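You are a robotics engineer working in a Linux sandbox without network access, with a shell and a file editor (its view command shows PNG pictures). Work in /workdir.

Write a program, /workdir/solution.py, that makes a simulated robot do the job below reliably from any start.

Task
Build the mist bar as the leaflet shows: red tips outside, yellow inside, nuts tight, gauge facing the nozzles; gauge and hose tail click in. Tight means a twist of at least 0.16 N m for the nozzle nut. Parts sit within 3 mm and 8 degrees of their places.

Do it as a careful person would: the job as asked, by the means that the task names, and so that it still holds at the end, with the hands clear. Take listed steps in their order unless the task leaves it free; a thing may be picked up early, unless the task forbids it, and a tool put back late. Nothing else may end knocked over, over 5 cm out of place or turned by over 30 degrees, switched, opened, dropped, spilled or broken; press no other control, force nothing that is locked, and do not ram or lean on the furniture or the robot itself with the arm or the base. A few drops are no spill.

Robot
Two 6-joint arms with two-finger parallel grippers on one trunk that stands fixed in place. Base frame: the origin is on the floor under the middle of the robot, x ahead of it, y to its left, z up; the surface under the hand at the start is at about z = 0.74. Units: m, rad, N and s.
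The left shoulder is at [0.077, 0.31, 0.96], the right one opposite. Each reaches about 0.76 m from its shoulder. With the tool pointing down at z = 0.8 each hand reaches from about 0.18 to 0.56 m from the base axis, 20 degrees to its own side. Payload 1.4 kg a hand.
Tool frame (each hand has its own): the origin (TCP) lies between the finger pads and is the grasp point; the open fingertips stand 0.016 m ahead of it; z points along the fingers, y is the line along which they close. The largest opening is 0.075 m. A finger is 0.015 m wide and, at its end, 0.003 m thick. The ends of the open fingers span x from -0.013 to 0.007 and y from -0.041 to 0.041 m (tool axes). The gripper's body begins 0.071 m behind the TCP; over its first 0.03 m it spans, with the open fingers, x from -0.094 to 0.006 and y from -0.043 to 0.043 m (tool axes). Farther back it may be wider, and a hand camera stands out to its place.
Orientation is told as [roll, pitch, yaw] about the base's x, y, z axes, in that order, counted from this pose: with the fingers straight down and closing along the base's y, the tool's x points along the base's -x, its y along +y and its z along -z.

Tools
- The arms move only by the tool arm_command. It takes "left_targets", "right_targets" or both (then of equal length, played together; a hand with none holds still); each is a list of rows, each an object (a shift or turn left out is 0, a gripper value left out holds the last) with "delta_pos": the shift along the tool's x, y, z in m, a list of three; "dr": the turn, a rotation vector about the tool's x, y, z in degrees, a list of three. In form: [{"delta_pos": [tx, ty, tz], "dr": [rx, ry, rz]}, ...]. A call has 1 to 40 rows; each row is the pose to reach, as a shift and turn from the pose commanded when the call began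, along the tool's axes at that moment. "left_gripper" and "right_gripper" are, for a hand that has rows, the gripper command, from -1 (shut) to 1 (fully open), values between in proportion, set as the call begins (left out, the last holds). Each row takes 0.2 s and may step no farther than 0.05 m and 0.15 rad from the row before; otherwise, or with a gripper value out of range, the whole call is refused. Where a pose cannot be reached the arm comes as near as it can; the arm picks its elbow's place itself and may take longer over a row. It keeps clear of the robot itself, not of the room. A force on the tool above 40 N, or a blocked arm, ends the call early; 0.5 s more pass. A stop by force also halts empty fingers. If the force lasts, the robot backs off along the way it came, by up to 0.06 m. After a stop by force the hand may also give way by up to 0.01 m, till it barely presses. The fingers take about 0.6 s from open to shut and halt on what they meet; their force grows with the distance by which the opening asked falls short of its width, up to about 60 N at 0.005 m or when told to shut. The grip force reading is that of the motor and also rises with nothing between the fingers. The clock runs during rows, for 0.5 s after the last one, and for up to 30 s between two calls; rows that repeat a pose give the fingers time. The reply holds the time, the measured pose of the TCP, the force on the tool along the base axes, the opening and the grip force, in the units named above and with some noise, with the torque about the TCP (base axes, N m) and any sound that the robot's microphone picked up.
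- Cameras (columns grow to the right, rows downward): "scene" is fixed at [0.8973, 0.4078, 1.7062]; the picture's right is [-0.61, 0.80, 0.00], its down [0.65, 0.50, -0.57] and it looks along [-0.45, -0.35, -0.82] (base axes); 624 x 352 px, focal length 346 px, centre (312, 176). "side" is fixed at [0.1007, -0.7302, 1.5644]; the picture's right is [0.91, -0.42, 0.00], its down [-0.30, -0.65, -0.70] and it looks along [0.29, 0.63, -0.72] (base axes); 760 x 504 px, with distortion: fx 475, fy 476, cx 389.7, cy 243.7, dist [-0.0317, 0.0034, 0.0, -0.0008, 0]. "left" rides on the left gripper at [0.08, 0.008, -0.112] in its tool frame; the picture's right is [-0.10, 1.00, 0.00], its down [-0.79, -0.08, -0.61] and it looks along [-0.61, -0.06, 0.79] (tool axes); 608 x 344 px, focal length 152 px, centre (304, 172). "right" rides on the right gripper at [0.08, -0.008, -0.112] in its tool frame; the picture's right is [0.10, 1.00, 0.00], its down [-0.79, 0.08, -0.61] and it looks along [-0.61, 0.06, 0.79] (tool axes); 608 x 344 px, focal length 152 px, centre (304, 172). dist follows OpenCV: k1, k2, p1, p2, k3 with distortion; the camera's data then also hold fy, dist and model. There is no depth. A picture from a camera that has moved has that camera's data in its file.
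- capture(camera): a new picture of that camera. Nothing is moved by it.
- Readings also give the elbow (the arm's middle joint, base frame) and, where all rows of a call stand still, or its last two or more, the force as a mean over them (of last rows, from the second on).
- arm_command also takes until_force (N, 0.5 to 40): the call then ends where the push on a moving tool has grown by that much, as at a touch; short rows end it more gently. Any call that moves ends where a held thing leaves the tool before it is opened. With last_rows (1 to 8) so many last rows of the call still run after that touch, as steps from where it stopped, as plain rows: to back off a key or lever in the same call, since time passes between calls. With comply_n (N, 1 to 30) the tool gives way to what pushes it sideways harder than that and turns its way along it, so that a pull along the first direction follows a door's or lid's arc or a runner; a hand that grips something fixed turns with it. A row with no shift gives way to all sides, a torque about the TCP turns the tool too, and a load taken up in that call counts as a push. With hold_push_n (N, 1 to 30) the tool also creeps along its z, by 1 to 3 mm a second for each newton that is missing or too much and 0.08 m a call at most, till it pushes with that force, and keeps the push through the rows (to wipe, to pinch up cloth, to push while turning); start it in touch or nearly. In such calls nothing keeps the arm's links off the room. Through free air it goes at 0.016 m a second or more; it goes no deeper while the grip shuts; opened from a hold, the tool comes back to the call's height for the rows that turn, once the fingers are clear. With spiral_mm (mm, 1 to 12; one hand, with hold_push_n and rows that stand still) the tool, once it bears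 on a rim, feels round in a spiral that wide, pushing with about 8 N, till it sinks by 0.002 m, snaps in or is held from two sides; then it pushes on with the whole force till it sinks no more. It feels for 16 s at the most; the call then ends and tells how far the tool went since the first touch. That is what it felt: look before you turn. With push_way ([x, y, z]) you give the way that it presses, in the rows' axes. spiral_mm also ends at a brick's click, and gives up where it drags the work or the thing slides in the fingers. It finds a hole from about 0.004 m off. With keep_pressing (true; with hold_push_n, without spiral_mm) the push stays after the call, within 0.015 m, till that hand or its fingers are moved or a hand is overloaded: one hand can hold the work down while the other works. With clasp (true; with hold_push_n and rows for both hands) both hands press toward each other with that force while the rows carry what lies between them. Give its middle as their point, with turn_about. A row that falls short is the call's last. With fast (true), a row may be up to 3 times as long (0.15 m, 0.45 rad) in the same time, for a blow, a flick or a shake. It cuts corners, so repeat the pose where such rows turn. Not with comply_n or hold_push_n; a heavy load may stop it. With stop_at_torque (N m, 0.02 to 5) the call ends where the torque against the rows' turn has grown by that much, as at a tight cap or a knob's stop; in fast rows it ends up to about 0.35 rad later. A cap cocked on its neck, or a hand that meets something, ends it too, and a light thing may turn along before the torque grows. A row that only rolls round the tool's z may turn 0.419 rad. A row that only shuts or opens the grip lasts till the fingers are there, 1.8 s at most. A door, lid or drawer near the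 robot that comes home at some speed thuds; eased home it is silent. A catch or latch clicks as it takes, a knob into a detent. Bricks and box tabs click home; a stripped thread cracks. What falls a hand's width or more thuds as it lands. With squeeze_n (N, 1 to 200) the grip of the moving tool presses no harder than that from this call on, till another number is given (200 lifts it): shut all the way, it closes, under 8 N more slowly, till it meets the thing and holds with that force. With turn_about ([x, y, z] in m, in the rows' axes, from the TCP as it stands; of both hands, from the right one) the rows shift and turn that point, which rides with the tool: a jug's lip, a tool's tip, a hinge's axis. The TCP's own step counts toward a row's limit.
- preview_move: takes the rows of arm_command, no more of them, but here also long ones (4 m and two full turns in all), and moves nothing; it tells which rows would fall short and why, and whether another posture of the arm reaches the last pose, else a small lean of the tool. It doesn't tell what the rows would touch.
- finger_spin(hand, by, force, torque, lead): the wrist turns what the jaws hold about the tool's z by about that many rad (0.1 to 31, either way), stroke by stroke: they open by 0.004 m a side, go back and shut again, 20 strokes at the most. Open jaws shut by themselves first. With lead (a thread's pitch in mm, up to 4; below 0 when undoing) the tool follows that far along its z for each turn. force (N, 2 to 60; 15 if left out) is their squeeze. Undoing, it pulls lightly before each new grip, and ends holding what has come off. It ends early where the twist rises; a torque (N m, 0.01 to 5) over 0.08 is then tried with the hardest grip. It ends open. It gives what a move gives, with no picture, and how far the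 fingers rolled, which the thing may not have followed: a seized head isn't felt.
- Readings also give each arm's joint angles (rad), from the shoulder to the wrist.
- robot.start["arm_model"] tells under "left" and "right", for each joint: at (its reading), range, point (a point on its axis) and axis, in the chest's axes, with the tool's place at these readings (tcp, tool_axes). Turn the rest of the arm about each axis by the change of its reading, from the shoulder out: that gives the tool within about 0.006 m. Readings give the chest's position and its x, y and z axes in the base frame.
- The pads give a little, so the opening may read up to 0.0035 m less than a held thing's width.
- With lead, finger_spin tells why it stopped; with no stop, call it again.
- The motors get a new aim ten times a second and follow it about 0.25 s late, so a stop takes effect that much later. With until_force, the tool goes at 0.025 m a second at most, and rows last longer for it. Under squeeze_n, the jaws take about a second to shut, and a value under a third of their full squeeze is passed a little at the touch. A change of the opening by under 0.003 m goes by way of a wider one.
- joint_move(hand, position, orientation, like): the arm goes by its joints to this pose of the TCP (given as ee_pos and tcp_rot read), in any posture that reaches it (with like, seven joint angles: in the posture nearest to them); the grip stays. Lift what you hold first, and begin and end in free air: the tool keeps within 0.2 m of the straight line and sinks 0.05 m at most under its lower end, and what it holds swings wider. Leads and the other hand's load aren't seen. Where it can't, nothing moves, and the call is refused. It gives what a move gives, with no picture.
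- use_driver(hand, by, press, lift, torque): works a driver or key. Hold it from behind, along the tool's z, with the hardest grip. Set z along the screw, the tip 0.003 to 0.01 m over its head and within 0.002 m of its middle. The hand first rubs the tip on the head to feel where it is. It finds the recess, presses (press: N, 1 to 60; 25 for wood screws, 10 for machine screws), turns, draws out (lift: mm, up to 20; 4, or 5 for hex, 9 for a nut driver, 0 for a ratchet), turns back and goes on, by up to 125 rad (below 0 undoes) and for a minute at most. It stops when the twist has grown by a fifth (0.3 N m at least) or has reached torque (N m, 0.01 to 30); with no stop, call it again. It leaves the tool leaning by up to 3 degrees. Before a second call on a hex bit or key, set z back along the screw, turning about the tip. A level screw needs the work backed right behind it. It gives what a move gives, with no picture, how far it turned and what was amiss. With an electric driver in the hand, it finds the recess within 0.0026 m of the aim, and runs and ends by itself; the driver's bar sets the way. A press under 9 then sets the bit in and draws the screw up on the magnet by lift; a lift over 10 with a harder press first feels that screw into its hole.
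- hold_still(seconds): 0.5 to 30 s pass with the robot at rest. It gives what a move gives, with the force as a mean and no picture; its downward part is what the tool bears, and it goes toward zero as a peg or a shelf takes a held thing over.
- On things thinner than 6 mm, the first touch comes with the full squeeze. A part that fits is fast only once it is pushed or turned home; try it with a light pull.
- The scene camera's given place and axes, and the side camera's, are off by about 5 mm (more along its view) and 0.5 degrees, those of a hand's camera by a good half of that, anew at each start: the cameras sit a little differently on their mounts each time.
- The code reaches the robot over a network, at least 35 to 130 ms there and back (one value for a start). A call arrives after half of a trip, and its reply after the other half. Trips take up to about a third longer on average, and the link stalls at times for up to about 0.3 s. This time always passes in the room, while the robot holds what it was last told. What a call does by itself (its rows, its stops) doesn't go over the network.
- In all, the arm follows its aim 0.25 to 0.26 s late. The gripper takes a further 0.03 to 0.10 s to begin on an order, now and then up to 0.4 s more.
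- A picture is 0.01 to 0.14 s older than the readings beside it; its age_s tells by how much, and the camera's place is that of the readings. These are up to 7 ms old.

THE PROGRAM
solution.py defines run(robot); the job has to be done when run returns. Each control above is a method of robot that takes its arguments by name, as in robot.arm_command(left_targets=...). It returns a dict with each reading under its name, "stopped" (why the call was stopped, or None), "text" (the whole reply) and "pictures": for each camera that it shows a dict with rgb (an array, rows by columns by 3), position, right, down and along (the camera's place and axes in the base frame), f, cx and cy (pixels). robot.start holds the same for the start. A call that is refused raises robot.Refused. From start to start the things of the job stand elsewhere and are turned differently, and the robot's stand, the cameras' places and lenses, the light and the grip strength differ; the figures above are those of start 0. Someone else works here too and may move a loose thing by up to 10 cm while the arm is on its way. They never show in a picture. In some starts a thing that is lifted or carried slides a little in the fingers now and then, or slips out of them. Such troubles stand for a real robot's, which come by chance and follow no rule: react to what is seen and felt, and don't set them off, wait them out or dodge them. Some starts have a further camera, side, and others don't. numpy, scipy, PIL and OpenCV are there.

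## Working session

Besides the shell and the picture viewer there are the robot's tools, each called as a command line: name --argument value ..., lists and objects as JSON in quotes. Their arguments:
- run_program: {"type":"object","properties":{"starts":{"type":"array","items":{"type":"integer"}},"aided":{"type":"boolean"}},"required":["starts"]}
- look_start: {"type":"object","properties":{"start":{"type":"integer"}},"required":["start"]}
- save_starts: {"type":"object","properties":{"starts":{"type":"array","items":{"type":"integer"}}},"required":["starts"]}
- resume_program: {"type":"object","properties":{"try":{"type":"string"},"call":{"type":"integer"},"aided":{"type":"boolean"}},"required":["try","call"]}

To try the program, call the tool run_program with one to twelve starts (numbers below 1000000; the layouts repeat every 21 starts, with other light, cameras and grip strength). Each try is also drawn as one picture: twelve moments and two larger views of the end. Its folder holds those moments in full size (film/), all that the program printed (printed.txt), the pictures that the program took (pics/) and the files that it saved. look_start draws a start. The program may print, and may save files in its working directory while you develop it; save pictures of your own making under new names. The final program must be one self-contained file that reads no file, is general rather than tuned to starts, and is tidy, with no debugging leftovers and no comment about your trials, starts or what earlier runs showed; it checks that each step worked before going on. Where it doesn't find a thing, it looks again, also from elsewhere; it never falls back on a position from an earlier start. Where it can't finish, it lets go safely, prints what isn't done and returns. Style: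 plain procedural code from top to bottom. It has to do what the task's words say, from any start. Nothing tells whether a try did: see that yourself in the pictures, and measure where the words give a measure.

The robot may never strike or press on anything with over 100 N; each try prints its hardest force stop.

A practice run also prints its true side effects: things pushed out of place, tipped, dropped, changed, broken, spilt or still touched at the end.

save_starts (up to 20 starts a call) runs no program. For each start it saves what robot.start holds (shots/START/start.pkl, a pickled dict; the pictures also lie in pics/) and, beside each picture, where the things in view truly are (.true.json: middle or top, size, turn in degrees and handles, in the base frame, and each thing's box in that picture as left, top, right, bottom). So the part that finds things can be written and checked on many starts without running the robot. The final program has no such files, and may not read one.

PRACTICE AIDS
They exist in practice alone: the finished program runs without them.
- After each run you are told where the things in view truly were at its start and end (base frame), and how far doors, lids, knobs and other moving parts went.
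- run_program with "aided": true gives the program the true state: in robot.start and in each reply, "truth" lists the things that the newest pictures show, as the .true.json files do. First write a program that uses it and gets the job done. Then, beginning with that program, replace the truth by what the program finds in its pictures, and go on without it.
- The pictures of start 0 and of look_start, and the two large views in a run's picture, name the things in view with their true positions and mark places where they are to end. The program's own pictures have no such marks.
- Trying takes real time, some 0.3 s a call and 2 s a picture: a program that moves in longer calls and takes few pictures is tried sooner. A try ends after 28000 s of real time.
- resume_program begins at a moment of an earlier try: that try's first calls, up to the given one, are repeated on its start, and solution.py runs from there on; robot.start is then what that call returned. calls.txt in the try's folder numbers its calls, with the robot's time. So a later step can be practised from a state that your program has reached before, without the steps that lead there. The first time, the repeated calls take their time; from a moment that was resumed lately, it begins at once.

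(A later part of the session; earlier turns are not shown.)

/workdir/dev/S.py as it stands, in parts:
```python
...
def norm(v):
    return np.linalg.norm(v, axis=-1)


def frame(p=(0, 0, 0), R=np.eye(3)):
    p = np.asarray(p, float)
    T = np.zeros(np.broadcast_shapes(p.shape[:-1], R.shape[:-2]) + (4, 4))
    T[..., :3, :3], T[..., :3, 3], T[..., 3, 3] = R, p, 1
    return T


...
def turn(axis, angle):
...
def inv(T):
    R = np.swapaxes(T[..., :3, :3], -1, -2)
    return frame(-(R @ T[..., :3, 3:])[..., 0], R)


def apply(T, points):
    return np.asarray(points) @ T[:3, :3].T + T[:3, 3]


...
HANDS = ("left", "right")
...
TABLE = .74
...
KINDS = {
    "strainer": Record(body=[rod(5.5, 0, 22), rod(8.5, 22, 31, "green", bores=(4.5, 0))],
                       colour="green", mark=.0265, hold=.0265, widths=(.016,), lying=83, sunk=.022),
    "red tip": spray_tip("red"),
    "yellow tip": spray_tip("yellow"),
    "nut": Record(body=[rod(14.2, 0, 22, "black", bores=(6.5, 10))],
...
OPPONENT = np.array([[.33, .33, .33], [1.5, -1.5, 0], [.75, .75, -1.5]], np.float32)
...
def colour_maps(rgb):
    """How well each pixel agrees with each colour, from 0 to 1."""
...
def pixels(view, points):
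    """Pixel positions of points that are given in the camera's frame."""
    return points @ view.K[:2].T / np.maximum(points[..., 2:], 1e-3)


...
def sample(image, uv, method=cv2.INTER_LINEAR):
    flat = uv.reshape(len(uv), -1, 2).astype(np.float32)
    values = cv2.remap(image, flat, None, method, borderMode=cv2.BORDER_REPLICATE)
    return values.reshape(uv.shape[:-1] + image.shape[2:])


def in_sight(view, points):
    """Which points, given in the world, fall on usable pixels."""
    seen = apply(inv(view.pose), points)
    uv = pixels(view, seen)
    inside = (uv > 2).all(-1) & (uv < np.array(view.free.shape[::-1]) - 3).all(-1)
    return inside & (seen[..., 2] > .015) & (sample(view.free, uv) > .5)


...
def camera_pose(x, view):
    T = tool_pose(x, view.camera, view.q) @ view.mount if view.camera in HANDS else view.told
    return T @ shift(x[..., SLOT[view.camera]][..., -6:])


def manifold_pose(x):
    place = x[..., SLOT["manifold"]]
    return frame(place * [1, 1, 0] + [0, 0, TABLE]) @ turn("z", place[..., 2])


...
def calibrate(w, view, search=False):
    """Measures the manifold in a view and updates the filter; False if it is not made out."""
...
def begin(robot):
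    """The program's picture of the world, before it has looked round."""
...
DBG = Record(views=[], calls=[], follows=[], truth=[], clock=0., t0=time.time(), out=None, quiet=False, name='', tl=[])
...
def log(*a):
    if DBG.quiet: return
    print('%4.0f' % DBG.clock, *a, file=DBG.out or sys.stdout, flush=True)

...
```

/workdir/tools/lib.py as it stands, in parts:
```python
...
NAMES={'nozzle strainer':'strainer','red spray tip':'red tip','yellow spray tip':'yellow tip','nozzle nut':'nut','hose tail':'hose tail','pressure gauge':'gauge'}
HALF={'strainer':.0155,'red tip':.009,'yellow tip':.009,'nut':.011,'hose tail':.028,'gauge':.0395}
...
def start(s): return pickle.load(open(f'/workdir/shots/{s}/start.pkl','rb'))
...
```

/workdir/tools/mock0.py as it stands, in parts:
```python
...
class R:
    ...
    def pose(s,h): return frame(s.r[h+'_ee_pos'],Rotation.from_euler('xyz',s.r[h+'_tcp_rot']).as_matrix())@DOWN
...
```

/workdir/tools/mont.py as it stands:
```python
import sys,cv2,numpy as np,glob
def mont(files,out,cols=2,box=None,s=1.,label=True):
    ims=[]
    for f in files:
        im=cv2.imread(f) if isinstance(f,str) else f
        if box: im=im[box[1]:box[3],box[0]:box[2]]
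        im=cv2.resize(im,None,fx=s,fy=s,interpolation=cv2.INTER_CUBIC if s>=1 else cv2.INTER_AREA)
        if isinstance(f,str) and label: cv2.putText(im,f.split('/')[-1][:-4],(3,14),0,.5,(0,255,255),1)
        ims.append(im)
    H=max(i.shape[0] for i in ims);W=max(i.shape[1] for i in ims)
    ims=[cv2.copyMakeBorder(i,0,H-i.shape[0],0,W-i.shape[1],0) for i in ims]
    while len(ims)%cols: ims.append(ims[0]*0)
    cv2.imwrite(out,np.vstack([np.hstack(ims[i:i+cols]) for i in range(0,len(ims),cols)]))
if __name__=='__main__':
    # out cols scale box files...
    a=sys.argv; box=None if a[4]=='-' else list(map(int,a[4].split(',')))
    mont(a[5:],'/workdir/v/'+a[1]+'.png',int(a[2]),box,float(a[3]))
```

run_program --starts '[0,2,3,5,8,9,10,12,14,16,17,20]' --aided true

```text
start 0: the program ran to its end; ended at 55 s after 39 calls; force stops 0; side effects: none; picture: runs/011_start0/film.png
truly, at the start (base frame, m): mist bar manifold middle [0.515, -0.003, 0.775], turned -89.0 degrees; nozzle strainer middle [0.389, 0.36, 0.763], turned 25.0 degrees; red spray tip middle [0.577, 0.3, 0.757], turned 30.0 degrees; nozzle strainer middle [0.445, 0.447, 0.755], turned -31.0 degrees; yellow spray tip middle [0.685, 0.311, 0.749], turned 150.0 degrees; nozzle strainer middle [0.644, 0.028, 0.755], turned 170.0 degrees; yellow spray tip middle [0.383, 0.085, 0.749], turned -127.0 degrees; nozzle strainer middle [0.647, -0.08, 0.755], turned 105.0 degrees; red spray tip middle [0.351, 0.352, 0.749], turned -7.0 degrees; nozzle nut middle [0.443, -0.507, 0.751], turned -22.0 degrees; nozzle nut middle [0.364, -0.11, 0.751], turned -134.0 degrees; nozzle nut middle [0.454, -0.357, 0.759], turned -179.0 degrees; nozzle nut middle [0.517, -0.158, 0.756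], turned -148.0 degrees; pressure gauge middle [0.631, 0.211, 0.787], turned -133.0 degrees; hose tail middle [0.344, -0.245, 0.768], turned 63.0 degrees; white fittings board middle [0.507, -0.295, 0.749], turned -90.0 degrees
truly, at the end (base frame, m): mist bar manifold middle [0.515, -0.003, 0.775], turned -89.0 degrees; nozzle strainer middle [0.389, 0.36, 0.763], turned 25.0 degrees; red spray tip middle [0.577, 0.3, 0.757], turned 30.0 degrees; nozzle strainer middle [0.445, 0.447, 0.755], turned -31.0 degrees; yellow spray tip middle [0.685, 0.311, 0.749], turned 150.0 degrees; nozzle strainer middle [0.644, 0.028, 0.755], turned 170.0 degrees; nozzle strainer middle [0.647, -0.08, 0.755], turned 105.0 degrees; red spray tip middle [0.351, 0.352, 0.749], turned -7.0 degrees; nozzle nut middle [0.443, -0.507, 0.751], turned -22.0 degrees; nozzle nut middle [0.364, -0.11, 0.751], turned -134.0 degrees; nozzle nut middle [0.454, -0.357, 0.759], turned -179.0 degrees; nozzle nut middle [0.517, -0.158, 0.756], turned -148.0 degrees; pressure gauge middle [0.631, 0.211, 0.787], turned -133.0 degrees; hose tail middle [0.344, -0.245, 0.768], turned 63.0 degrees; white fittings board middle [0.507, -0.295, 0.749], turned -90.0 degrees; white parts board middle [0.507, 0.285, 0.75], turned -90.0 degrees
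[ 0.5224  0.0032 -1.5593] [([0.515, -0.003, 0.775], np.float64(-1.553))]
sim 55 s, real 57 s, cpu 4 s, 18 views, 19 calls

start 2: the program ran to its end; ended at 55 s after 39 calls; force stops 0; side effects: none; picture: runs/011_start2/film.png
truly, at the start (base frame, m): mist bar manifold middle [0.521, -0.004, 0.775], turned -87.0 degrees; nozzle strainer middle [0.486, 0.501, 0.755], turned 70.0 degrees; red spray tip middle [0.361, 0.078, 0.749], turned 45.0 degrees; nozzle strainer middle [0.443, 0.374, 0.763], turned -23.0 degrees; yellow spray tip middle [0.486, 0.274, 0.757], turned -136.0 degrees; nozzle strainer middle [0.535, 0.176, 0.763], turned 97.0 degrees; yellow spray tip middle [0.35, 0.002, 0.749], turned 39.0 degrees; nozzle strainer middle [0.342, 0.227, 0.747], turned -87.0 degrees; red spray tip middle [0.388, 0.158, 0.757], turned 3.0 degrees; nozzle nut middle [0.498, -0.368, 0.759], turned 119.0 degrees; nozzle nut middle [0.35, -0.08, 0.751], turned -146.0 degrees; nozzle nut middle [0.547, -0.168, 0.759], turned -31.0 degrees; nozzle nut middle [0.644, -0.189, 0.759], turned -129.0 degrees; pressure gauge middle [0.565, 0.401, 0.787], turned 103.0 degrees; hose tail middle [0.629, -0.249, 0.776], turned 22.0 degrees; white parts board middle [0.489, 0.283, 0.75], turned -84.0 degrees
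truly, at the end (base frame, m): mist bar manifold middle [0.521, -0.004, 0.775], turned -87.0 degrees; nozzle strainer middle [0.486, 0.501, 0.755], turned 70.0 degrees; red spray tip middle [0.361, 0.078, 0.749], turned 45.0 degrees; nozzle strainer middle [0.443, 0.374, 0.763], turned -23.0 degrees; yellow spray tip middle [0.486, 0.274, 0.757], turned -136.0 degrees; nozzle strainer middle [0.535, 0.176, 0.763], turned 97.0 degrees; yellow spray tip middle [0.35, 0.002, 0.749], turned 39.0 degrees; nozzle strainer middle [0.342, 0.227, 0.747], turned -87.0 degrees; red spray tip middle [0.388, 0.158, 0.757], turned 3.0 degrees; nozzle nut middle [0.498, -0.368, 0.759], turned 119.0 degrees; nozzle nut middle [0.35, -0.08, 0.751], turned -146.0 degrees; nozzle nut middle [0.547, -0.168, 0.759], turned -31.0 degrees; nozzle nut middle [0.644, -0.189, 0.759], turned -129.0 degrees; pressure gauge middle [0.565, 0.401, 0.787], turned 103.0 degrees; hose tail middle [0.629, -0.249, 0.776], turned 22.0 degrees; white fittings board middle [0.518, -0.295, 0.749], turned -88.0 degrees
[ 0.5208  0.     -1.5118] [([0.521, -0.004, 0.775], np.float64(-1.518))]
sim 55 s, real 52 s, cpu 4 s, 18 views, 19 calls

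start 3: the program ran to its end; ended at 56 s after 39 calls; force stops 0; side effects: none; picture: runs/011_start3/film.png
truly, at the start (base frame, m): mist bar manifold middle [0.518, 0.088, 0.775], turned -90.0 degrees; nozzle strainer middle [0.621, 0.11, 0.755], turned -16.0 degrees; red spray tip middle [0.38, 0.053, 0.749], turned 19.0 degrees; nozzle strainer middle [0.437, 0.27, 0.763], turned 160.0 degrees; yellow spray tip middle [0.356, 0.287, 0.747], turned -88.0 degrees; nozzle strainer middle [0.622, 0.053, 0.755], turned 54.0 degrees; yellow spray tip middle [0.504, 0.309, 0.757], turned 169.0 degrees; nozzle strainer middle [0.338, 0.267, 0.755], turned -109.0 degrees; red spray tip middle [0.604, 0.399, 0.757], turned -27.0 degrees; nozzle nut middle [0.513, -0.143, 0.759], turned 18.0 degrees; nozzle nut middle [0.555, -0.276, 0.759], turned -103.0 degrees; nozzle nut middle [0.404, -0.343, 0.751], turned -174.0 degrees; nozzle nut middle [0.362, -0.257, 0.751], turned -92.0 degrees; pressure gauge middle [0.632, 0.293, 0.787], turned -38.0 degrees; hose tail middle [0.477, -0.405, 0.768], turned -151.0 degrees; white fittings board middle [0.532, -0.187, 0.749], turned -92.0 degrees
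truly, at the end (base frame, m): mist bar manifold middle [0.518, 0.088, 0.775], turned -90.0 degrees; nozzle strainer middle [0.621, 0.11, 0.755], turned -16.0 degrees; red spray tip middle [0.38, 0.053, 0.749], turned 19.0 degrees; nozzle strainer middle [0.437, 0.27, 0.763], turned 160.0 degrees; yellow spray tip middle [0.356, 0.287, 0.747], turned -88.0 degrees; nozzle strainer middle [0.622, 0.053, 0.755], turned 54.0 degrees; yellow spray tip middle [0.504, 0.309, 0.757], turned 169.0 degrees; nozzle strainer middle [0.338, 0.267, 0.755], turned -109.0 degrees; red spray tip middle [0.604, 0.399, 0.757], turned -27.0 degrees; nozzle nut middle [0.513, -0.143, 0.759], turned 18.0 degrees; nozzle nut middle [0.555, -0.276, 0.759], turned -103.0 degrees; nozzle nut middle [0.404, -0.343, 0.751], turned -174.0 degrees; nozzle nut middle [0.362, -0.257, 0.751], turned -92.0 degrees; pressure gauge middle [0.632, 0.293, 0.787], turned -38.0 degrees; hose tail middle [0.477, -0.405, 0.768], turned -151.0 degrees; white parts board middle [0.507, 0.385, 0.75], turned -90.0 degrees
[ 0.5197  0.0905 -1.5814] [([0.518, 0.088, 0.775], np.float64(-1.571))]
sim 56 s, real 53 s, cpu 4 s, 18 views, 19 calls

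start 5: the program ran to its end; ended at 55 s after 39 calls; force stops 0; side effects: none; picture: runs/011_start5/film.png
truly, at the start (base frame, m): mist bar manifold middle [0.582, 0.082, 0.775], turned -94.0 degrees; nozzle strainer middle [0.488, 0.464, 0.763], turned -176.0 degrees; red spray tip middle [0.379, 0.434, 0.757], turned 102.0 degrees; nozzle strainer middle [0.448, 0.184, 0.755], turned 79.0 degrees; yellow spray tip middle [0.514, 0.361, 0.757], turned 95.0 degrees; nozzle strainer middle [0.443, 0.22, 0.755], turned -177.0 degrees; yellow spray tip middle [0.544, 0.445, 0.757], turned -144.0 degrees; nozzle strainer middle [0.621, 0.277, 0.763], turned -147.0 degrees; red spray tip middle [0.406, 0.574, 0.749], turned -13.0 degrees; nozzle nut middle [0.578, -0.108, 0.759], turned -23.0 degrees; nozzle nut middle [0.482, -0.298, 0.759], turned -79.0 degrees; nozzle nut middle [0.425, 0.134, 0.751], turned 33.0 degrees; nozzle nut middle [0.539, -0.329, 0.759], turned -175.0 degrees; pressure gauge middle [0.381, 0.2, 0.779], turned -144.0 degrees; hose tail middle [0.318, -0.134, 0.752], turned -84.0 degrees; white fittings board middle [0.514, -0.224, 0.749], turned -85.0 degrees
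truly, at the end (base frame, m): mist bar manifold middle [0.582, 0.082, 0.775], turned -94.0 degrees; nozzle strainer middle [0.488, 0.464, 0.763], turned -176.0 degrees; red spray tip middle [0.379, 0.434, 0.757], turned 102.0 degrees; nozzle strainer middle [0.448, 0.184, 0.755], turned 79.0 degrees; yellow spray tip middle [0.514, 0.361, 0.757], turned 95.0 degrees; nozzle strainer middle [0.443, 0.22, 0.755], turned -177.0 degrees; yellow spray tip middle [0.544, 0.445, 0.757], turned -144.0 degrees; nozzle strainer middle [0.621, 0.277, 0.763], turned -147.0 degrees; red spray tip middle [0.406, 0.574, 0.749], turned -13.0 degrees; nozzle nut middle [0.578, -0.108, 0.759], turned -23.0 degrees; nozzle nut middle [0.482, -0.298, 0.759], turned -79.0 degrees; nozzle nut middle [0.425, 0.134, 0.751], turned 33.0 degrees; nozzle nut middle [0.539, -0.329, 0.759], turned -175.0 degrees; pressure gauge middle [0.381, 0.2, 0.779], turned -144.0 degrees; hose tail middle [0.318, -0.134, 0.752], turned -84.0 degrees; white parts board middle [0.507, 0.385, 0.75], turned -90.0 degrees
[ 0.5805  0.0816 -1.642 ] [([0.582, 0.082, 0.775], np.float64(-1.641))]
sim 55 s, real 56 s, cpu 4 s, 18 views, 19 calls

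start 8: the program ran to its end; ended at 54 s after 39 calls; force stops 0; side effects: none; picture: runs/011_start8/film.png
truly, at the start (base frame, m): mist bar manifold middle [0.495, 0.048, 0.775], turned -138.0 degrees; nozzle strainer middle [0.788, 0.465, 0.755], turned -109.0 degrees; red spray tip middle [0.773, 0.237, 0.757], turned 114.0 degrees; nozzle strainer middle [0.511, 0.227, 0.755], turned -99.0 degrees; yellow spray tip middle [0.748, 0.132, 0.757], turned -118.0 degrees; nozzle strainer middle [0.761, 0.402, 0.763], turned 78.0 degrees; yellow spray tip middle [0.581, 0.183, 0.749], turned 71.0 degrees; nozzle strainer middle [0.546, -0.068, 0.755], turned 106.0 degrees; red spray tip middle [0.723, 0.372, 0.757], turned -50.0 degrees; nozzle nut middle [0.503, -0.112, 0.751], turned 170.0 degrees; nozzle nut middle [0.229, -0.16, 0.759], turned 54.0 degrees; nozzle nut middle [0.348, 0.138, 0.751], turned 22.0 degrees; nozzle nut middle [0.364, -0.087, 0.759], turned 47.0 degrees; pressure gauge middle [0.795, 0.178, 0.787], turned 120.0 degrees; hose tail middle [0.451, 0.168, 0.768], turned -90.0 degrees; white fittings board middle [0.286, -0.165, 0.749], turned -133.0 degrees
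truly, at the end (base frame, m): mist bar manifold middle [0.495, 0.048, 0.775], turned -138.0 degrees; nozzle strainer middle [0.788, 0.465, 0.755], turned -109.0 degrees; red spray tip middle [0.773, 0.237, 0.757], turned 114.0 degrees; nozzle strainer middle [0.511, 0.227, 0.755], turned -99.0 degrees; yellow spray tip middle [0.748, 0.132, 0.757], turned -118.0 degrees; nozzle strainer middle [0.761, 0.402, 0.763], turned 78.0 degrees; yellow spray tip middle [0.581, 0.183, 0.749], turned 71.0 degrees; nozzle strainer middle [0.546, -0.068, 0.755], turned 106.0 degrees; red spray tip middle [0.723, 0.372, 0.757], turned -50.0 degrees; nozzle nut middle [0.503, -0.112, 0.751], turned 170.0 degrees; nozzle nut middle [0.229, -0.16, 0.759], turned 54.0 degrees; nozzle nut middle [0.348, 0.138, 0.751], turned 22.0 degrees; nozzle nut middle [0.364, -0.087, 0.759], turned 47.0 degrees; pressure gauge middle [0.795, 0.178, 0.787], turned 120.0 degrees; hose tail middle [0.451, 0.168, 0.768], turned -90.0 degrees; mist bar leaflet middle [0.708, -0.188, 0.873], turned -122.0 degrees
[ 0.4828  0.0387 -2.4096] [([0.495, 0.048, 0.775], np.float64(-2.409))]
sim 54 s, real 58 s, cpu 4 s, 18 views, 19 calls

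start 9: the program ran to its end; ended at 54 s after 39 calls; force stops 0; side effects: none; picture: runs/011_start9/film.png
truly, at the start (base frame, m): mist bar manifold middle [0.395, -0.21, 0.775], turned 87.0 degrees; nozzle strainer middle [0.291, 0.258, 0.755], turned -126.0 degrees; red spray tip middle [0.552, 0.063, 0.749], turned -75.0 degrees; nozzle strainer middle [0.461, 0.218, 0.747], turned 1.0 degrees; yellow spray tip middle [0.568, -0.094, 0.749], turned 146.0 degrees; nozzle strainer middle [0.504, 0.031, 0.763], turned 57.0 degrees; yellow spray tip middle [0.54, -0.184, 0.749], turned -87.0 degrees; nozzle strainer middle [0.283, -0.152, 0.755], turned 46.0 degrees; red spray tip middle [0.444, 0.163, 0.757], turned 148.0 degrees; nozzle nut middle [0.504, -0.27, 0.751], turned 25.0 degrees; nozzle nut middle [0.268, -0.243, 0.751], turned -160.0 degrees; nozzle nut middle [0.387, -0.393, 0.759], turned 164.0 degrees; nozzle nut middle [0.3, -0.628, 0.759], turned -39.0 degrees; pressure gauge middle [0.388, 0.28, 0.779], turned -76.0 degrees; hose tail middle [0.411, -0.587, 0.776], turned -174.0 degrees; white fittings board middle [0.399, -0.522, 0.749], turned -72.0 degrees
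truly, at the end (base frame, m): mist bar manifold middle [0.395, -0.21, 0.775], turned 87.0 degrees; nozzle strainer middle [0.291, 0.258, 0.755], turned -126.0 degrees; red spray tip middle [0.552, 0.063, 0.749], turned -75.0 degrees; nozzle strainer middle [0.461, 0.218, 0.747], turned 1.0 degrees; yellow spray tip middle [0.568, -0.094, 0.749], turned 146.0 degrees; nozzle strainer middle [0.504, 0.031, 0.763], turned 57.0 degrees; yellow spray tip middle [0.54, -0.184, 0.749], turned -87.0 degrees; nozzle strainer middle [0.283, -0.152, 0.755], turned 46.0 degrees; red spray tip middle [0.444, 0.163, 0.757], turned 148.0 degrees; nozzle nut middle [0.504, -0.27, 0.751], turned 25.0 degrees; nozzle nut middle [0.268, -0.243, 0.751], turned -160.0 degrees; nozzle nut middle [0.387, -0.393, 0.759], turned 164.0 degrees; nozzle nut middle [0.3, -0.628, 0.759], turned -39.0 degrees; pressure gauge middle [0.388, 0.28, 0.779], turned -76.0 degrees; hose tail middle [0.411, -0.587, 0.776], turned -174.0 degrees; white fittings board middle [0.399, -0.522, 0.749], turned -72.0 degrees
[ 0.3966 -0.2098  1.5247] [([0.395, -0.21, 0.775], np.float64(1.518))]
sim 54 s, real 51 s, cpu 3 s, 18 views, 19 calls

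start 10: the program ran to its end; ended at 54 s after 39 calls; force stops 0; side effects: none; picture: runs/011_start10/film.png
truly, at the start (base frame, m): mist bar manifold middle [0.581, 0.036, 0.775], turned -89.0 degrees; nozzle strainer middle [0.441, 0.149, 0.755], turned 66.0 degrees; red spray tip middle [0.516, 0.191, 0.749], turned -155.0 degrees; nozzle strainer middle [0.444, 0.08, 0.755], turned 11.0 degrees; yellow spray tip middle [0.513, 0.527, 0.749], turned -19.0 degrees; nozzle strainer middle [0.482, 0.088, 0.755], turned 3.0 degrees; yellow spray tip middle [0.642, 0.405, 0.757], turned -154.0 degrees; nozzle strainer middle [0.665, 0.275, 0.763], turned 78.0 degrees; red spray tip middle [0.385, 0.287, 0.749], turned -18.0 degrees; nozzle nut middle [0.698, 0.162, 0.751], turned 126.0 degrees; nozzle nut middle [0.514, -0.423, 0.751], turned 65.0 degrees; nozzle nut middle [0.396, -0.06, 0.751], turned 169.0 degrees; nozzle nut middle [0.376, -0.322, 0.751], turned -82.0 degrees; pressure gauge middle [0.408, 0.463, 0.779], turned 49.0 degrees; hose tail middle [0.546, -0.329, 0.776], turned 19.0 degrees; white fittings board middle [0.555, -0.248, 0.749], turned -90.0 degrees
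truly, at the end (base frame, m): mist bar manifold middle [0.581, 0.036, 0.775], turned -89.0 degrees; nozzle strainer middle [0.441, 0.149, 0.755], turned 66.0 degrees; red spray tip middle [0.516, 0.191, 0.749], turned -155.0 degrees; nozzle strainer middle [0.444, 0.08, 0.755], turned 11.0 degrees; yellow spray tip middle [0.513, 0.527, 0.749], turned -19.0 degrees; nozzle strainer middle [0.482, 0.088, 0.755], turned 3.0 degrees; yellow spray tip middle [0.642, 0.405, 0.757], turned -154.0 degrees; nozzle strainer middle [0.665, 0.275, 0.763], turned 78.0 degrees; red spray tip middle [0.385, 0.287, 0.749], turned -18.0 degrees; nozzle nut middle [0.698, 0.162, 0.751], turned 126.0 degrees; nozzle nut middle [0.514, -0.423, 0.751], turned 65.0 degrees; nozzle nut middle [0.396, -0.06, 0.751], turned 169.0 degrees; nozzle nut middle [0.376, -0.322, 0.751], turned -82.0 degrees; pressure gauge middle [0.408, 0.463, 0.779], turned 49.0 degrees; hose tail middle [0.546, -0.329, 0.776], turned 19.0 degrees; white fittings board middle [0.555, -0.248, 0.749], turned -90.0 degrees
[ 0.5878  0.0343 -1.5561] [([0.581, 0.036, 0.775], np.float64(-1.553))]
sim 54 s, real 51 s, cpu 4 s, 18 views, 19 calls

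start 12: the program ran to its end; ended at 54 s after 39 calls; force stops 0; side effects: none; picture: runs/011_start12/film.png
truly, at the start (base frame, m): mist bar manifold middle [0.589, -0.008, 0.775], turned 6.0 degrees; nozzle strainer middle [0.495, 0.358, 0.763], turned -31.0 degrees; red spray tip middle [0.485, 0.433, 0.749], turned -70.0 degrees; nozzle strainer middle [0.705, 0.185, 0.755], turned -66.0 degrees; yellow spray tip middle [0.394, 0.107, 0.749], turned -76.0 degrees; nozzle strainer middle [0.601, 0.112, 0.763], turned -47.0 degrees; yellow spray tip middle [0.537, 0.34, 0.757], turned 92.0 degrees; nozzle strainer middle [0.587, 0.294, 0.763], turned -157.0 degrees; red spray tip middle [0.491, -0.144, 0.749], turned 49.0 degrees; nozzle nut middle [0.428, -0.029, 0.751], turned 176.0 degrees; nozzle nut middle [0.562, -0.304, 0.759], turned 127.0 degrees; nozzle nut middle [0.403, -0.324, 0.751], turned -83.0 degrees; nozzle nut middle [0.518, -0.551, 0.751], turned -178.0 degrees; pressure gauge middle [0.789, 0.249, 0.779], turned -25.0 degrees; hose tail middle [0.423, -0.142, 0.768], turned 37.0 degrees; white fittings board middle [0.585, -0.315, 0.749], turned -90.0 degrees
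truly, at the end (base frame, m): mist bar manifold middle [0.589, -0.008, 0.775], turned 6.0 degrees; nozzle strainer middle [0.495, 0.358, 0.763], turned -31.0 degrees; red spray tip middle [0.485, 0.433, 0.749], turned -70.0 degrees; nozzle strainer middle [0.705, 0.185, 0.755], turned -66.0 degrees; yellow spray tip middle [0.394, 0.107, 0.749], turned -76.0 degrees; nozzle strainer middle [0.601, 0.112, 0.763], turned -47.0 degrees; yellow spray tip middle [0.537, 0.34, 0.757], turned 92.0 degrees; nozzle strainer middle [0.587, 0.294, 0.763], turned -157.0 degrees; red spray tip middle [0.491, -0.144, 0.749], turned 49.0 degrees; nozzle nut middle [0.428, -0.029, 0.751], turned 176.0 degrees; nozzle nut middle [0.562, -0.304, 0.759], turned 127.0 degrees; nozzle nut middle [0.403, -0.324, 0.751], turned -83.0 degrees; nozzle nut middle [0.518, -0.551, 0.751], turned -178.0 degrees; pressure gauge middle [0.789, 0.249, 0.779], turned -25.0 degrees; hose tail middle [0.423, -0.142, 0.768], turned 37.0 degrees; white fittings board middle [0.585, -0.315, 0.749], turned -90.0 degrees
[ 0.5828 -0.0078  0.1139] [([0.589, -0.008, 0.775], np.float64(0.105))]
sim 54 s, real 53 s, cpu 4 s, 18 views, 19 calls

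start 14: the program ran to its end; ended at 56 s after 39 calls; force stops 0; side effects: none; picture: runs/011_start14/film.png
truly, at the start (base frame, m): mist bar manifold middle [0.625, -0.002, 0.775], turned 101.0 degrees; nozzle strainer middle [0.616, 0.449, 0.755], turned 122.0 degrees; red spray tip middle [0.552, 0.235, 0.757], turned -147.0 degrees; nozzle strainer middle [0.489, -0.003, 0.755], turned 31.0 degrees; yellow spray tip middle [0.424, -0.066, 0.749], turned -169.0 degrees; nozzle strainer middle [0.395, 0.274, 0.755], turned 178.0 degrees; yellow spray tip middle [0.476, 0.332, 0.757], turned -88.0 degrees; nozzle strainer middle [0.627, 0.377, 0.763], turned -85.0 degrees; red spray tip middle [0.703, 0.158, 0.757], turned 141.0 degrees; nozzle nut middle [0.401, -0.402, 0.751], turned -179.0 degrees; nozzle nut middle [0.561, -0.35, 0.759], turned -88.0 degrees; nozzle nut middle [0.402, -0.355, 0.751], turned 74.0 degrees; nozzle nut middle [0.493, -0.09, 0.751], turned -63.0 degrees; pressure gauge middle [0.422, 0.449, 0.779], turned -44.0 degrees; hose tail middle [0.69, -0.25, 0.776], turned 20.0 degrees; white fittings board middle [0.576, -0.31, 0.749], turned -92.0 degrees
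truly, at the end (base frame, m): mist bar manifold middle [0.625, -0.002, 0.775], turned 101.0 degrees; nozzle strainer middle [0.616, 0.449, 0.755], turned 122.0 degrees; red spray tip middle [0.552, 0.235, 0.757], turned -147.0 degrees; nozzle strainer middle [0.489, -0.003, 0.755], turned 31.0 degrees; yellow spray tip middle [0.424, -0.066, 0.749], turned -169.0 degrees; nozzle strainer middle [0.395, 0.274, 0.755], turned 178.0 degrees; yellow spray tip middle [0.476, 0.332, 0.757], turned -88.0 degrees; nozzle strainer middle [0.627, 0.377, 0.763], turned -85.0 degrees; red spray tip middle [0.703, 0.158, 0.757], turned 141.0 degrees; nozzle nut middle [0.401, -0.402, 0.751], turned -179.0 degrees; nozzle nut middle [0.561, -0.35, 0.759], turned -88.0 degrees; nozzle nut middle [0.402, -0.355, 0.751], turned 74.0 degrees; nozzle nut middle [0.493, -0.09, 0.751], turned -63.0 degrees; pressure gauge middle [0.422, 0.449, 0.779], turned -44.0 degrees; hose tail middle [0.69, -0.25, 0.776], turned 20.0 degrees; white fittings board middle [0.576, -0.31, 0.749], turned -92.0 degrees
[ 0.625  -0.0047  1.7638] [([0.625, -0.002, 0.775], np.float64(1.763))]
sim 56 s, real 51 s, cpu 3 s, 18 views, 19 calls

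start 16: the program ran to its end; ended at 58 s after 39 calls; force stops 0; side effects: none; picture: runs/011_start16/film.png
truly, at the start (base frame, m): mist bar manifold middle [0.519, -0.106, 0.775], turned 89.0 degrees; nozzle strainer middle [0.694, 0.221, 0.755], turned 18.0 degrees; red spray tip middle [0.399, 0.17, 0.757], turned 103.0 degrees; nozzle strainer middle [0.611, 0.245, 0.763], turned 138.0 degrees; yellow spray tip middle [0.757, 0.126, 0.749], turned 23.0 degrees; nozzle strainer middle [0.35, -0.119, 0.755], turned 175.0 degrees; yellow spray tip middle [0.337, 0.198, 0.749], turned -76.0 degrees; nozzle strainer middle [0.744, 0.18, 0.755], turned -74.0 degrees; red spray tip middle [0.534, 0.111, 0.757], turned 30.0 degrees; nozzle nut middle [0.539, -0.313, 0.759], turned 92.0 degrees; nozzle nut middle [0.418, -0.244, 0.755], turned -176.0 degrees; nozzle nut middle [0.414, -0.548, 0.751], turned 137.0 degrees; nozzle nut middle [0.49, -0.303, 0.759], turned -165.0 degrees; pressure gauge middle [0.599, 0.065, 0.787], turned 128.0 degrees; hose tail middle [0.34, -0.322, 0.768], turned 147.0 degrees; white fittings board middle [0.522, -0.387, 0.749], turned -91.0 degrees
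truly, at the end (base frame, m): mist bar manifold middle [0.519, -0.106, 0.775], turned 89.0 degrees; nozzle strainer middle [0.694, 0.221, 0.755], turned 18.0 degrees; red spray tip middle [0.399, 0.17, 0.757], turned 103.0 degrees; nozzle strainer middle [0.611, 0.245, 0.763], turned 138.0 degrees; yellow spray tip middle [0.757, 0.126, 0.749], turned 23.0 degrees; nozzle strainer middle [0.35, -0.119, 0.755], turned 175.0 degrees; yellow spray tip middle [0.337, 0.198, 0.749], turned -76.0 degrees; nozzle strainer middle [0.744, 0.18, 0.755], turned -74.0 degrees; red spray tip middle [0.534, 0.111, 0.757], turned 30.0 degrees; nozzle nut middle [0.539, -0.313, 0.759], turned 92.0 degrees; nozzle nut middle [0.418, -0.244, 0.755], turned -176.0 degrees; nozzle nut middle [0.414, -0.548, 0.751], turned 137.0 degrees; nozzle nut middle [0.49, -0.303, 0.759], turned -165.0 degrees; pressure gauge middle [0.599, 0.065, 0.787], turned 128.0 degrees; hose tail middle [0.34, -0.322, 0.768], turned 147.0 degrees; white fittings board middle [0.522, -0.387, 0.749], turned -91.0 degrees
[ 0.5155 -0.1061  1.5483] [([0.519, -0.106, 0.775], np.float64(1.553))]
sim 57 s, real 56 s, cpu 4 s, 18 views, 19 calls

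start 17: the program ran to its end; ended at 56 s after 39 calls; force stops 0; side effects: none; picture: runs/011_start17/film.png
truly, at the start (base frame, m): mist bar manifold middle [0.463, -0.219, 0.775], turned 161.0 degrees; nozzle strainer middle [0.534, -0.038, 0.763], turned -42.0 degrees; red spray tip middle [0.348, 0.183, 0.749], turned -130.0 degrees; nozzle strainer middle [0.345, -0.085, 0.755], turned -5.0 degrees; yellow spray tip middle [0.425, -0.064, 0.749], turned 149.0 degrees; nozzle strainer middle [0.686, 0.028, 0.755], turned -137.0 degrees; yellow spray tip middle [0.37, 0.273, 0.749], turned -133.0 degrees; nozzle strainer middle [0.505, 0.086, 0.763], turned 126.0 degrees; red spray tip middle [0.625, 0.176, 0.757], turned 161.0 degrees; nozzle nut middle [0.434, -0.375, 0.759], turned -39.0 degrees; nozzle nut middle [0.356, -0.573, 0.751], turned -15.0 degrees; nozzle nut middle [0.605, -0.555, 0.759], turned -134.0 degrees; nozzle nut middle [0.559, -0.383, 0.759], turned -28.0 degrees; pressure gauge middle [0.583, 0.011, 0.787], turned -92.0 degrees; hose tail middle [0.331, -0.421, 0.768], turned 137.0 degrees; white fittings board middle [0.538, -0.49, 0.749], turned -89.0 degrees
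truly, at the end (base frame, m): mist bar manifold middle [0.463, -0.219, 0.775], turned 161.0 degrees; nozzle strainer middle [0.534, -0.038, 0.763], turned -42.0 degrees; red spray tip middle [0.348, 0.183, 0.749], turned -130.0 degrees; nozzle strainer middle [0.345, -0.085, 0.755], turned -5.0 degrees; yellow spray tip middle [0.425, -0.064, 0.749], turned 149.0 degrees; nozzle strainer middle [0.686, 0.028, 0.755], turned -137.0 degrees; yellow spray tip middle [0.37, 0.273, 0.749], turned -133.0 degrees; nozzle strainer middle [0.505, 0.086, 0.763], turned 126.0 degrees; red spray tip middle [0.625, 0.176, 0.757], turned 161.0 degrees; nozzle nut middle [0.434, -0.375, 0.759], turned -39.0 degrees; nozzle nut middle [0.356, -0.573, 0.751], turned -15.0 degrees; nozzle nut middle [0.605, -0.555, 0.759], turned -134.0 degrees; nozzle nut middle [0.559, -0.383, 0.759], turned -28.0 degrees; pressure gauge middle [0.583, 0.011, 0.787], turned -92.0 degrees; hose tail middle [0.331, -0.421, 0.768], turned 137.0 degrees; white fittings board middle [0.538, -0.49, 0.749], turned -89.0 degrees
[ 0.4526 -0.2195  2.8005] [([0.463, -0.219, 0.775], np.float64(2.81))]
sim 56 s, real 50 s, cpu 3 s, 18 views, 19 calls

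start 20: the program ran to its end; ended at 57 s after 39 calls; force stops 0; side effects: none; picture: runs/011_start20/film.png
truly, at the start (base frame, m): mist bar manifold middle [0.517, 0.138, 0.775], turned 87.0 degrees; nozzle strainer middle [0.497, 0.3, 0.755], turned -130.0 degrees; red spray tip middle [0.392, 0.406, 0.749], turned 173.0 degrees; nozzle strainer middle [0.399, 0.179, 0.755], turned 142.0 degrees; yellow spray tip middle [0.796, 0.43, 0.749], turned 124.0 degrees; nozzle strainer middle [0.414, 0.23, 0.755], turned 84.0 degrees; yellow spray tip middle [0.644, 0.316, 0.757], turned 37.0 degrees; nozzle strainer middle [0.406, 0.27, 0.755], turned -32.0 degrees; red spray tip middle [0.549, 0.62, 0.749], turned 61.0 degrees; nozzle nut middle [0.542, -0.253, 0.759], turned -103.0 degrees; nozzle nut middle [0.388, 0.118, 0.751], turned -154.0 degrees; nozzle nut middle [0.522, -0.151, 0.759], turned 118.0 degrees; nozzle nut middle [0.43, -0.115, 0.759], turned 65.0 degrees; pressure gauge middle [0.473, 0.621, 0.779], turned -170.0 degrees; hose tail middle [0.611, -0.224, 0.776], turned -5.0 degrees; white fittings board middle [0.549, -0.171, 0.749], turned -96.0 degrees
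truly, at the end (base frame, m): mist bar manifold middle [0.517, 0.138, 0.775], turned 87.0 degrees; nozzle strainer middle [0.497, 0.3, 0.755], turned -130.0 degrees; red spray tip middle [0.392, 0.406, 0.749], turned 173.0 degrees; nozzle strainer middle [0.399, 0.179, 0.755], turned 142.0 degrees; yellow spray tip middle [0.796, 0.43, 0.749], turned 124.0 degrees; nozzle strainer middle [0.414, 0.23, 0.755], turned 84.0 degrees; yellow spray tip middle [0.644, 0.316, 0.757], turned 37.0 degrees; nozzle strainer middle [0.406, 0.27, 0.755], turned -32.0 degrees; red spray tip middle [0.549, 0.62, 0.749], turned 61.0 degrees; nozzle nut middle [0.542, -0.253, 0.759], turned -103.0 degrees; nozzle nut middle [0.388, 0.118, 0.751], turned -154.0 degrees; nozzle nut middle [0.522, -0.151, 0.759], turned 118.0 degrees; nozzle nut middle [0.43, -0.115, 0.759], turned 65.0 degrees; pressure gauge middle [0.473, 0.621, 0.779], turned -170.0 degrees; hose tail middle [0.611, -0.224, 0.776], turned -5.0 degrees; white parts board middle [0.557, 0.435, 0.75], turned -90.0 degrees
[0.5212 0.1345 1.5124] [([0.517, 0.138, 0.775], np.float64(1.518))]
sim 57 s, real 61 s, cpu 4 s, 18 views, 19 calls
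```

```bash
cd /workdir; rm -f v/a.png; cat runs/011_start20/out.txt | cut -c1-110 | head -22; grep -h cal runs/011_*/out.txt | grep -c none; cat >> tools/lib.py <<'E'
def thaw(d):
    rgb=cv2.imdecode(d['png'],1);sm=cv2.GaussianBlur(rgb.astype(np.float32),(0,0),.6)
    un=lambda b:np.unpackbits(b)[:rgb.size//3].reshape(rgb.shape[:2]).astype(np.float32)
    v=Record(**{**d,'free':un(d['free']),'bare':un(d['bare'])},rgb=rgb,tones=sm@OPPONENT.T,maps=colour_maps(sm));v.pose=camera_pose(v.x,v);return v
def load(run): return pickle.load(open(f'/workdir/runs/{run}/dbg.pkl','rb'))
def world(s=0):
    return begin(Record(start=start(s%21)))
def surveyed(run,n=18):
    D=load(run);w=world();V=[thaw(d) for d in D['views'][:n]];q=DBG.quiet;DBG.quiet=True
    for v in V: calibrate(w,v,True)
    for v in V: v.pose=camera_pose(w.x,v)
    DBG.quiet=q;T={(t['name'],tuple(t['centre'])):t for v in V for t in v.truth}.values()
    m=[t for t in T if 'manif' in t['name']][0]
    A=manifold_pose(w.x)@inv(frame([*m['centre'][:2],TABLE])@turn('z',np.radians(m['yaw'])))
    return w,V,[dict(t,c=apply(A,t['centre']),T=A@frame(t['centre'])@turn('z',np.radians(t['yaw']))) for t in T]
E
cat > tools/q6.py <<'E'
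from lib import *
ims=[]
def rect(v,T,x0,x1,y0,y1,res):
    g=np.stack(np.meshgrid(np.arange(x0,x1,res),np.arange(y1,y0,-res),[0]),-1)[:,:,0];P=apply(T,g)
    return sample(v.rgb,pixels(v,apply(inv(v.pose),P)),cv2.INTER_CUBIC).astype(float),in_sight(v,P)*(v.K[0,0]/norm(P-v.pose[:3,3]))**4
for s in (0,12,14):
    w,V,T=surveyed(f'011_start{s}')
    for name in('parts board','fittings','leaflet'):
        t=[t for t in T if name in t['name']]
        if not t: continue
        P=t[0]['T'].copy();P[2,3]=.754
        R=[rect(v,P,-.15,.15,-.15,.15,.001) for v in V]
        if name=='leaflet':
            print(t);P[2,3]=TABLE;P=P@frame([0,-.09,0])@turn('x',np.radians(60));R=[rect(v,P,-.24,.24,-.05,.35,.0016) for v in V]
        im=(sum(a*b[...,None] for a,b in R)/(1e-9+sum(b for a,b in R))[...,None]).astype(np.uint8)[...,::-1].copy()
        for k in range(0,300,50): im[k,:6]=0;im[:6,k]=0
        ims.append(im)
mont(ims,'v/a.png',4)
for f in sorted(glob.glob('runs/011_*')):
    D=load(f[5:]);print(f[9:],{(t['name'][6:],*t['centre'],t['yaw']) for d in D['views'] for t in d['truth'] if 'leafl' in t['name']})
E
python tools/q6.py
```

```text
   1    anchor left False [-0.2  0.2 -0.2 -0.   0.  -0.2]
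   4    anchor right False [0. 0. 0. 0. 0. 0.]
   8    cal scene 0.64 494 [ 6477.5 -3840.9    -4.2    -6.2     8.9   226.4] chi 1454
   8    cal side 0.60 816 [10.1  2.2 -5.3  9.9 -2.6  2.3] chi 2
  11    cal left 0.55 696 [ 13.8   6.5 -13.1  28.  -12.3  12.5] chi 1
  14    cal left 0.57 564 [-3.6 -1.5  0.4 -2.4  7.4 -0.5] chi 2
  17    cal left none
  19    cal left 0.59 542 [-2.2  2.7  2.3 -2.3  3.7  4.3] chi 2
  22    cal left 0.56 753 [-2.8  1.3  1.9 -2.   8.9  3.6] chi 5
  26    cal left 0.57 821 [-0.5  0.1  0.8 -2.   3.7  0.7] chi 1
  29    cal left 0.53 939 [ 0.   0.2 -0.1 -1.9 -1.8 -2.5] chi 1
  32    cal left none
  37    cal right none
  40    cal right 0.50 596 [  0.    4.5 -15.3  34.2   5.8  -8. ] chi 1
  42    cal right 0.46 465 [ 7.4 -1.6 -0.5  1.5 -9.8  3.4] chi 3
  45    cal right none
  48    cal right 0.53 403 [  2.7   1.9   8.2  -2.9 -14.1  -1.3] chi 10
  51    cal right 0.47 652 [ 0.5  0.3  0.8  4.8 -1.6  1. ] chi 1
  54    cal right none
  57    cal right none
77
start0 set()
start10 set()
start12 set()
start14 set()
start16 set()
start17 set()
start2 set()
start20 set()
start3 set()
start5 set()
start8 {('ar leaflet', 0.708, -0.188, 0.873, -122.0)}
start9 {('ar leaflet', 0.729, -0.232, 0.873, -81.0)}
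```

View /workdir/v/a.png

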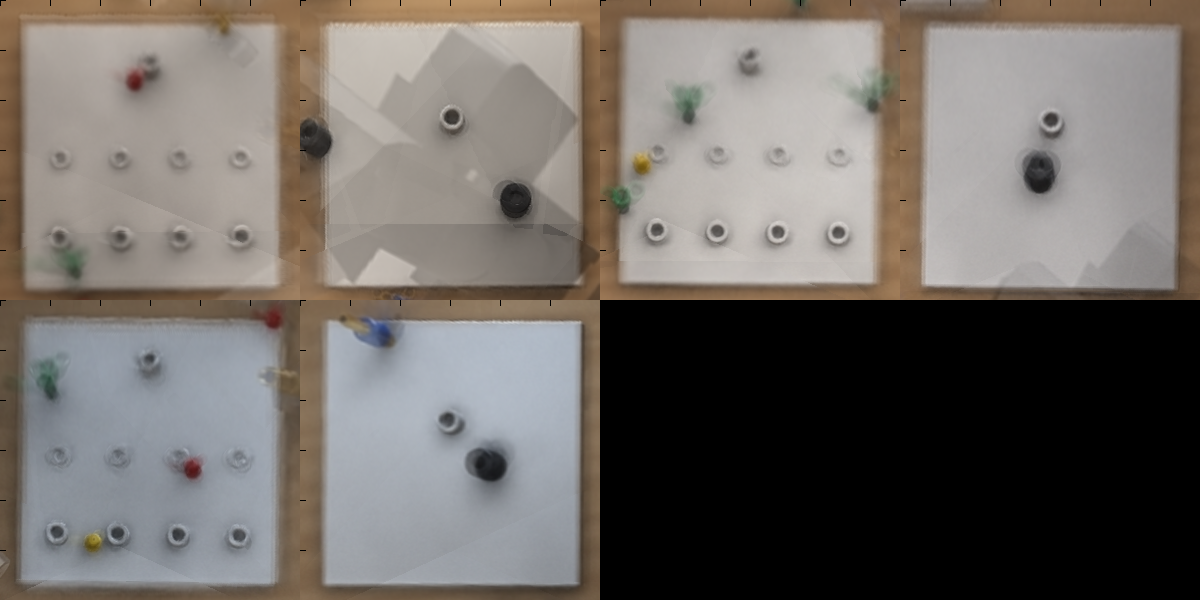

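```bash
cd /workdir; rm -f v/a.png; cat > tools/q7.py <<'E'
from lib import *
import collections
O=collections.defaultdict(list)
for f in sorted(glob.glob('runs/011_*')):
    w,V,T=surveyed(f[5:])
    for v in V:
        L=np.log(cv2.GaussianBlur(v.rgb.astype(np.float32),(0,0),.6)+8);ab=np.dstack([L[...,0]-L[...,1],L[...,1]-L[...,2],L.max(-1)])
        def at(P):
            P=np.atleast_2d(P);ok=in_sight(v,P);return sample(ab,pixels(v,apply(inv(v.pose),P)))[ok]
        g=np.stack(np.meshgrid(np.arange(.35,.7,.01),np.arange(-.55,.55,.01),[TABLE]),-1).reshape(-1,3);x=at(g);x=x[x[:,:2].sum(1)>.3]
        wood=np.median(x,0);O['wood'].append(wood);O['woodrel']+=list(x[::20]-wood)
        for t in T:
            if 'board' in t['name']:
                x=at(apply(t['T'],np.random.uniform(-.1,.1,(50,3))*[1,1,0]))
                if len(x)>40: O['board'].append(np.median(x,0));O['boardrel'].append(np.median(x,0)-wood)
            if t['name'] in NAMES and t['tilt']<3:
                k=NAMES[t['name']];p=t['c']+[0,0,KINDS[k].mark-HALF[k]];x=at(p)
                if len(x) and v.camera in HANDS and norm(p-v.pose[:3,3])<.4: O[k].append(x[0]-wood)
for k,x in O.items(): print(k,len(x),*np.percentile(x,[2,10,50,90,98],axis=0).T.round(2))
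E
python tools/q7.py
```

```text
wood 216 [0.14 0.18 0.23 0.25 0.26] [0.22 0.26 0.3  0.34 0.35] [4.59 4.71 4.9  5.14 5.26]
woodrel 13028 [-0.08 -0.03 -0.    0.02  0.07] [-0.14 -0.06 -0.    0.02  0.31] [-0.63 -0.27  0.    0.16  0.23]
board 221 [-0.08 -0.03  0.02  0.04  0.06] [-0.06 -0.03  0.02  0.06  0.06] [4.86 5.   5.2  5.4  5.55]
boardrel 221 [-0.22 -0.22 -0.21 -0.2  -0.19] [-0.3  -0.29 -0.28 -0.27 -0.27] [0.13 0.19 0.28 0.38 0.45]
strainer 125 [-1.32 -1.15 -0.86 -0.68 -0.25] [-0.03  0.01  0.11  0.23  0.3 ] [-0.8  -0.65 -0.31 -0.13  0.05]
red tip 62 [0.37 0.56 0.75 1.   1.09] [-0.29 -0.28 -0.24 -0.09 -0.01] [-0.45 -0.38 -0.12  0.15  0.24]
yellow tip 57 [-0.07 -0.05 -0.    0.03  0.07] [0.   0.43 0.89 1.53 1.74] [-0.25 -0.17  0.08  0.32  0.35]
nut 135 [-0.27 -0.25 -0.22 -0.18 -0.03] [-0.36 -0.35 -0.32 -0.25 -0.04] [-2.21 -1.39 -0.93 -0.49 -0.33]
gauge 29 [-0.13 -0.11 -0.04  0.04  0.19] [-0.2  -0.19 -0.07  0.3   0.51] [-0.44 -0.41 -0.15  0.02  0.21]
hose tail 32 [-0.55 -0.49 -0.27  0.03  0.06] [-0.88 -0.84 -0.62 -0.01  0.04] [-0.74 -0.64 -0.43 -0.11  0.02]
```

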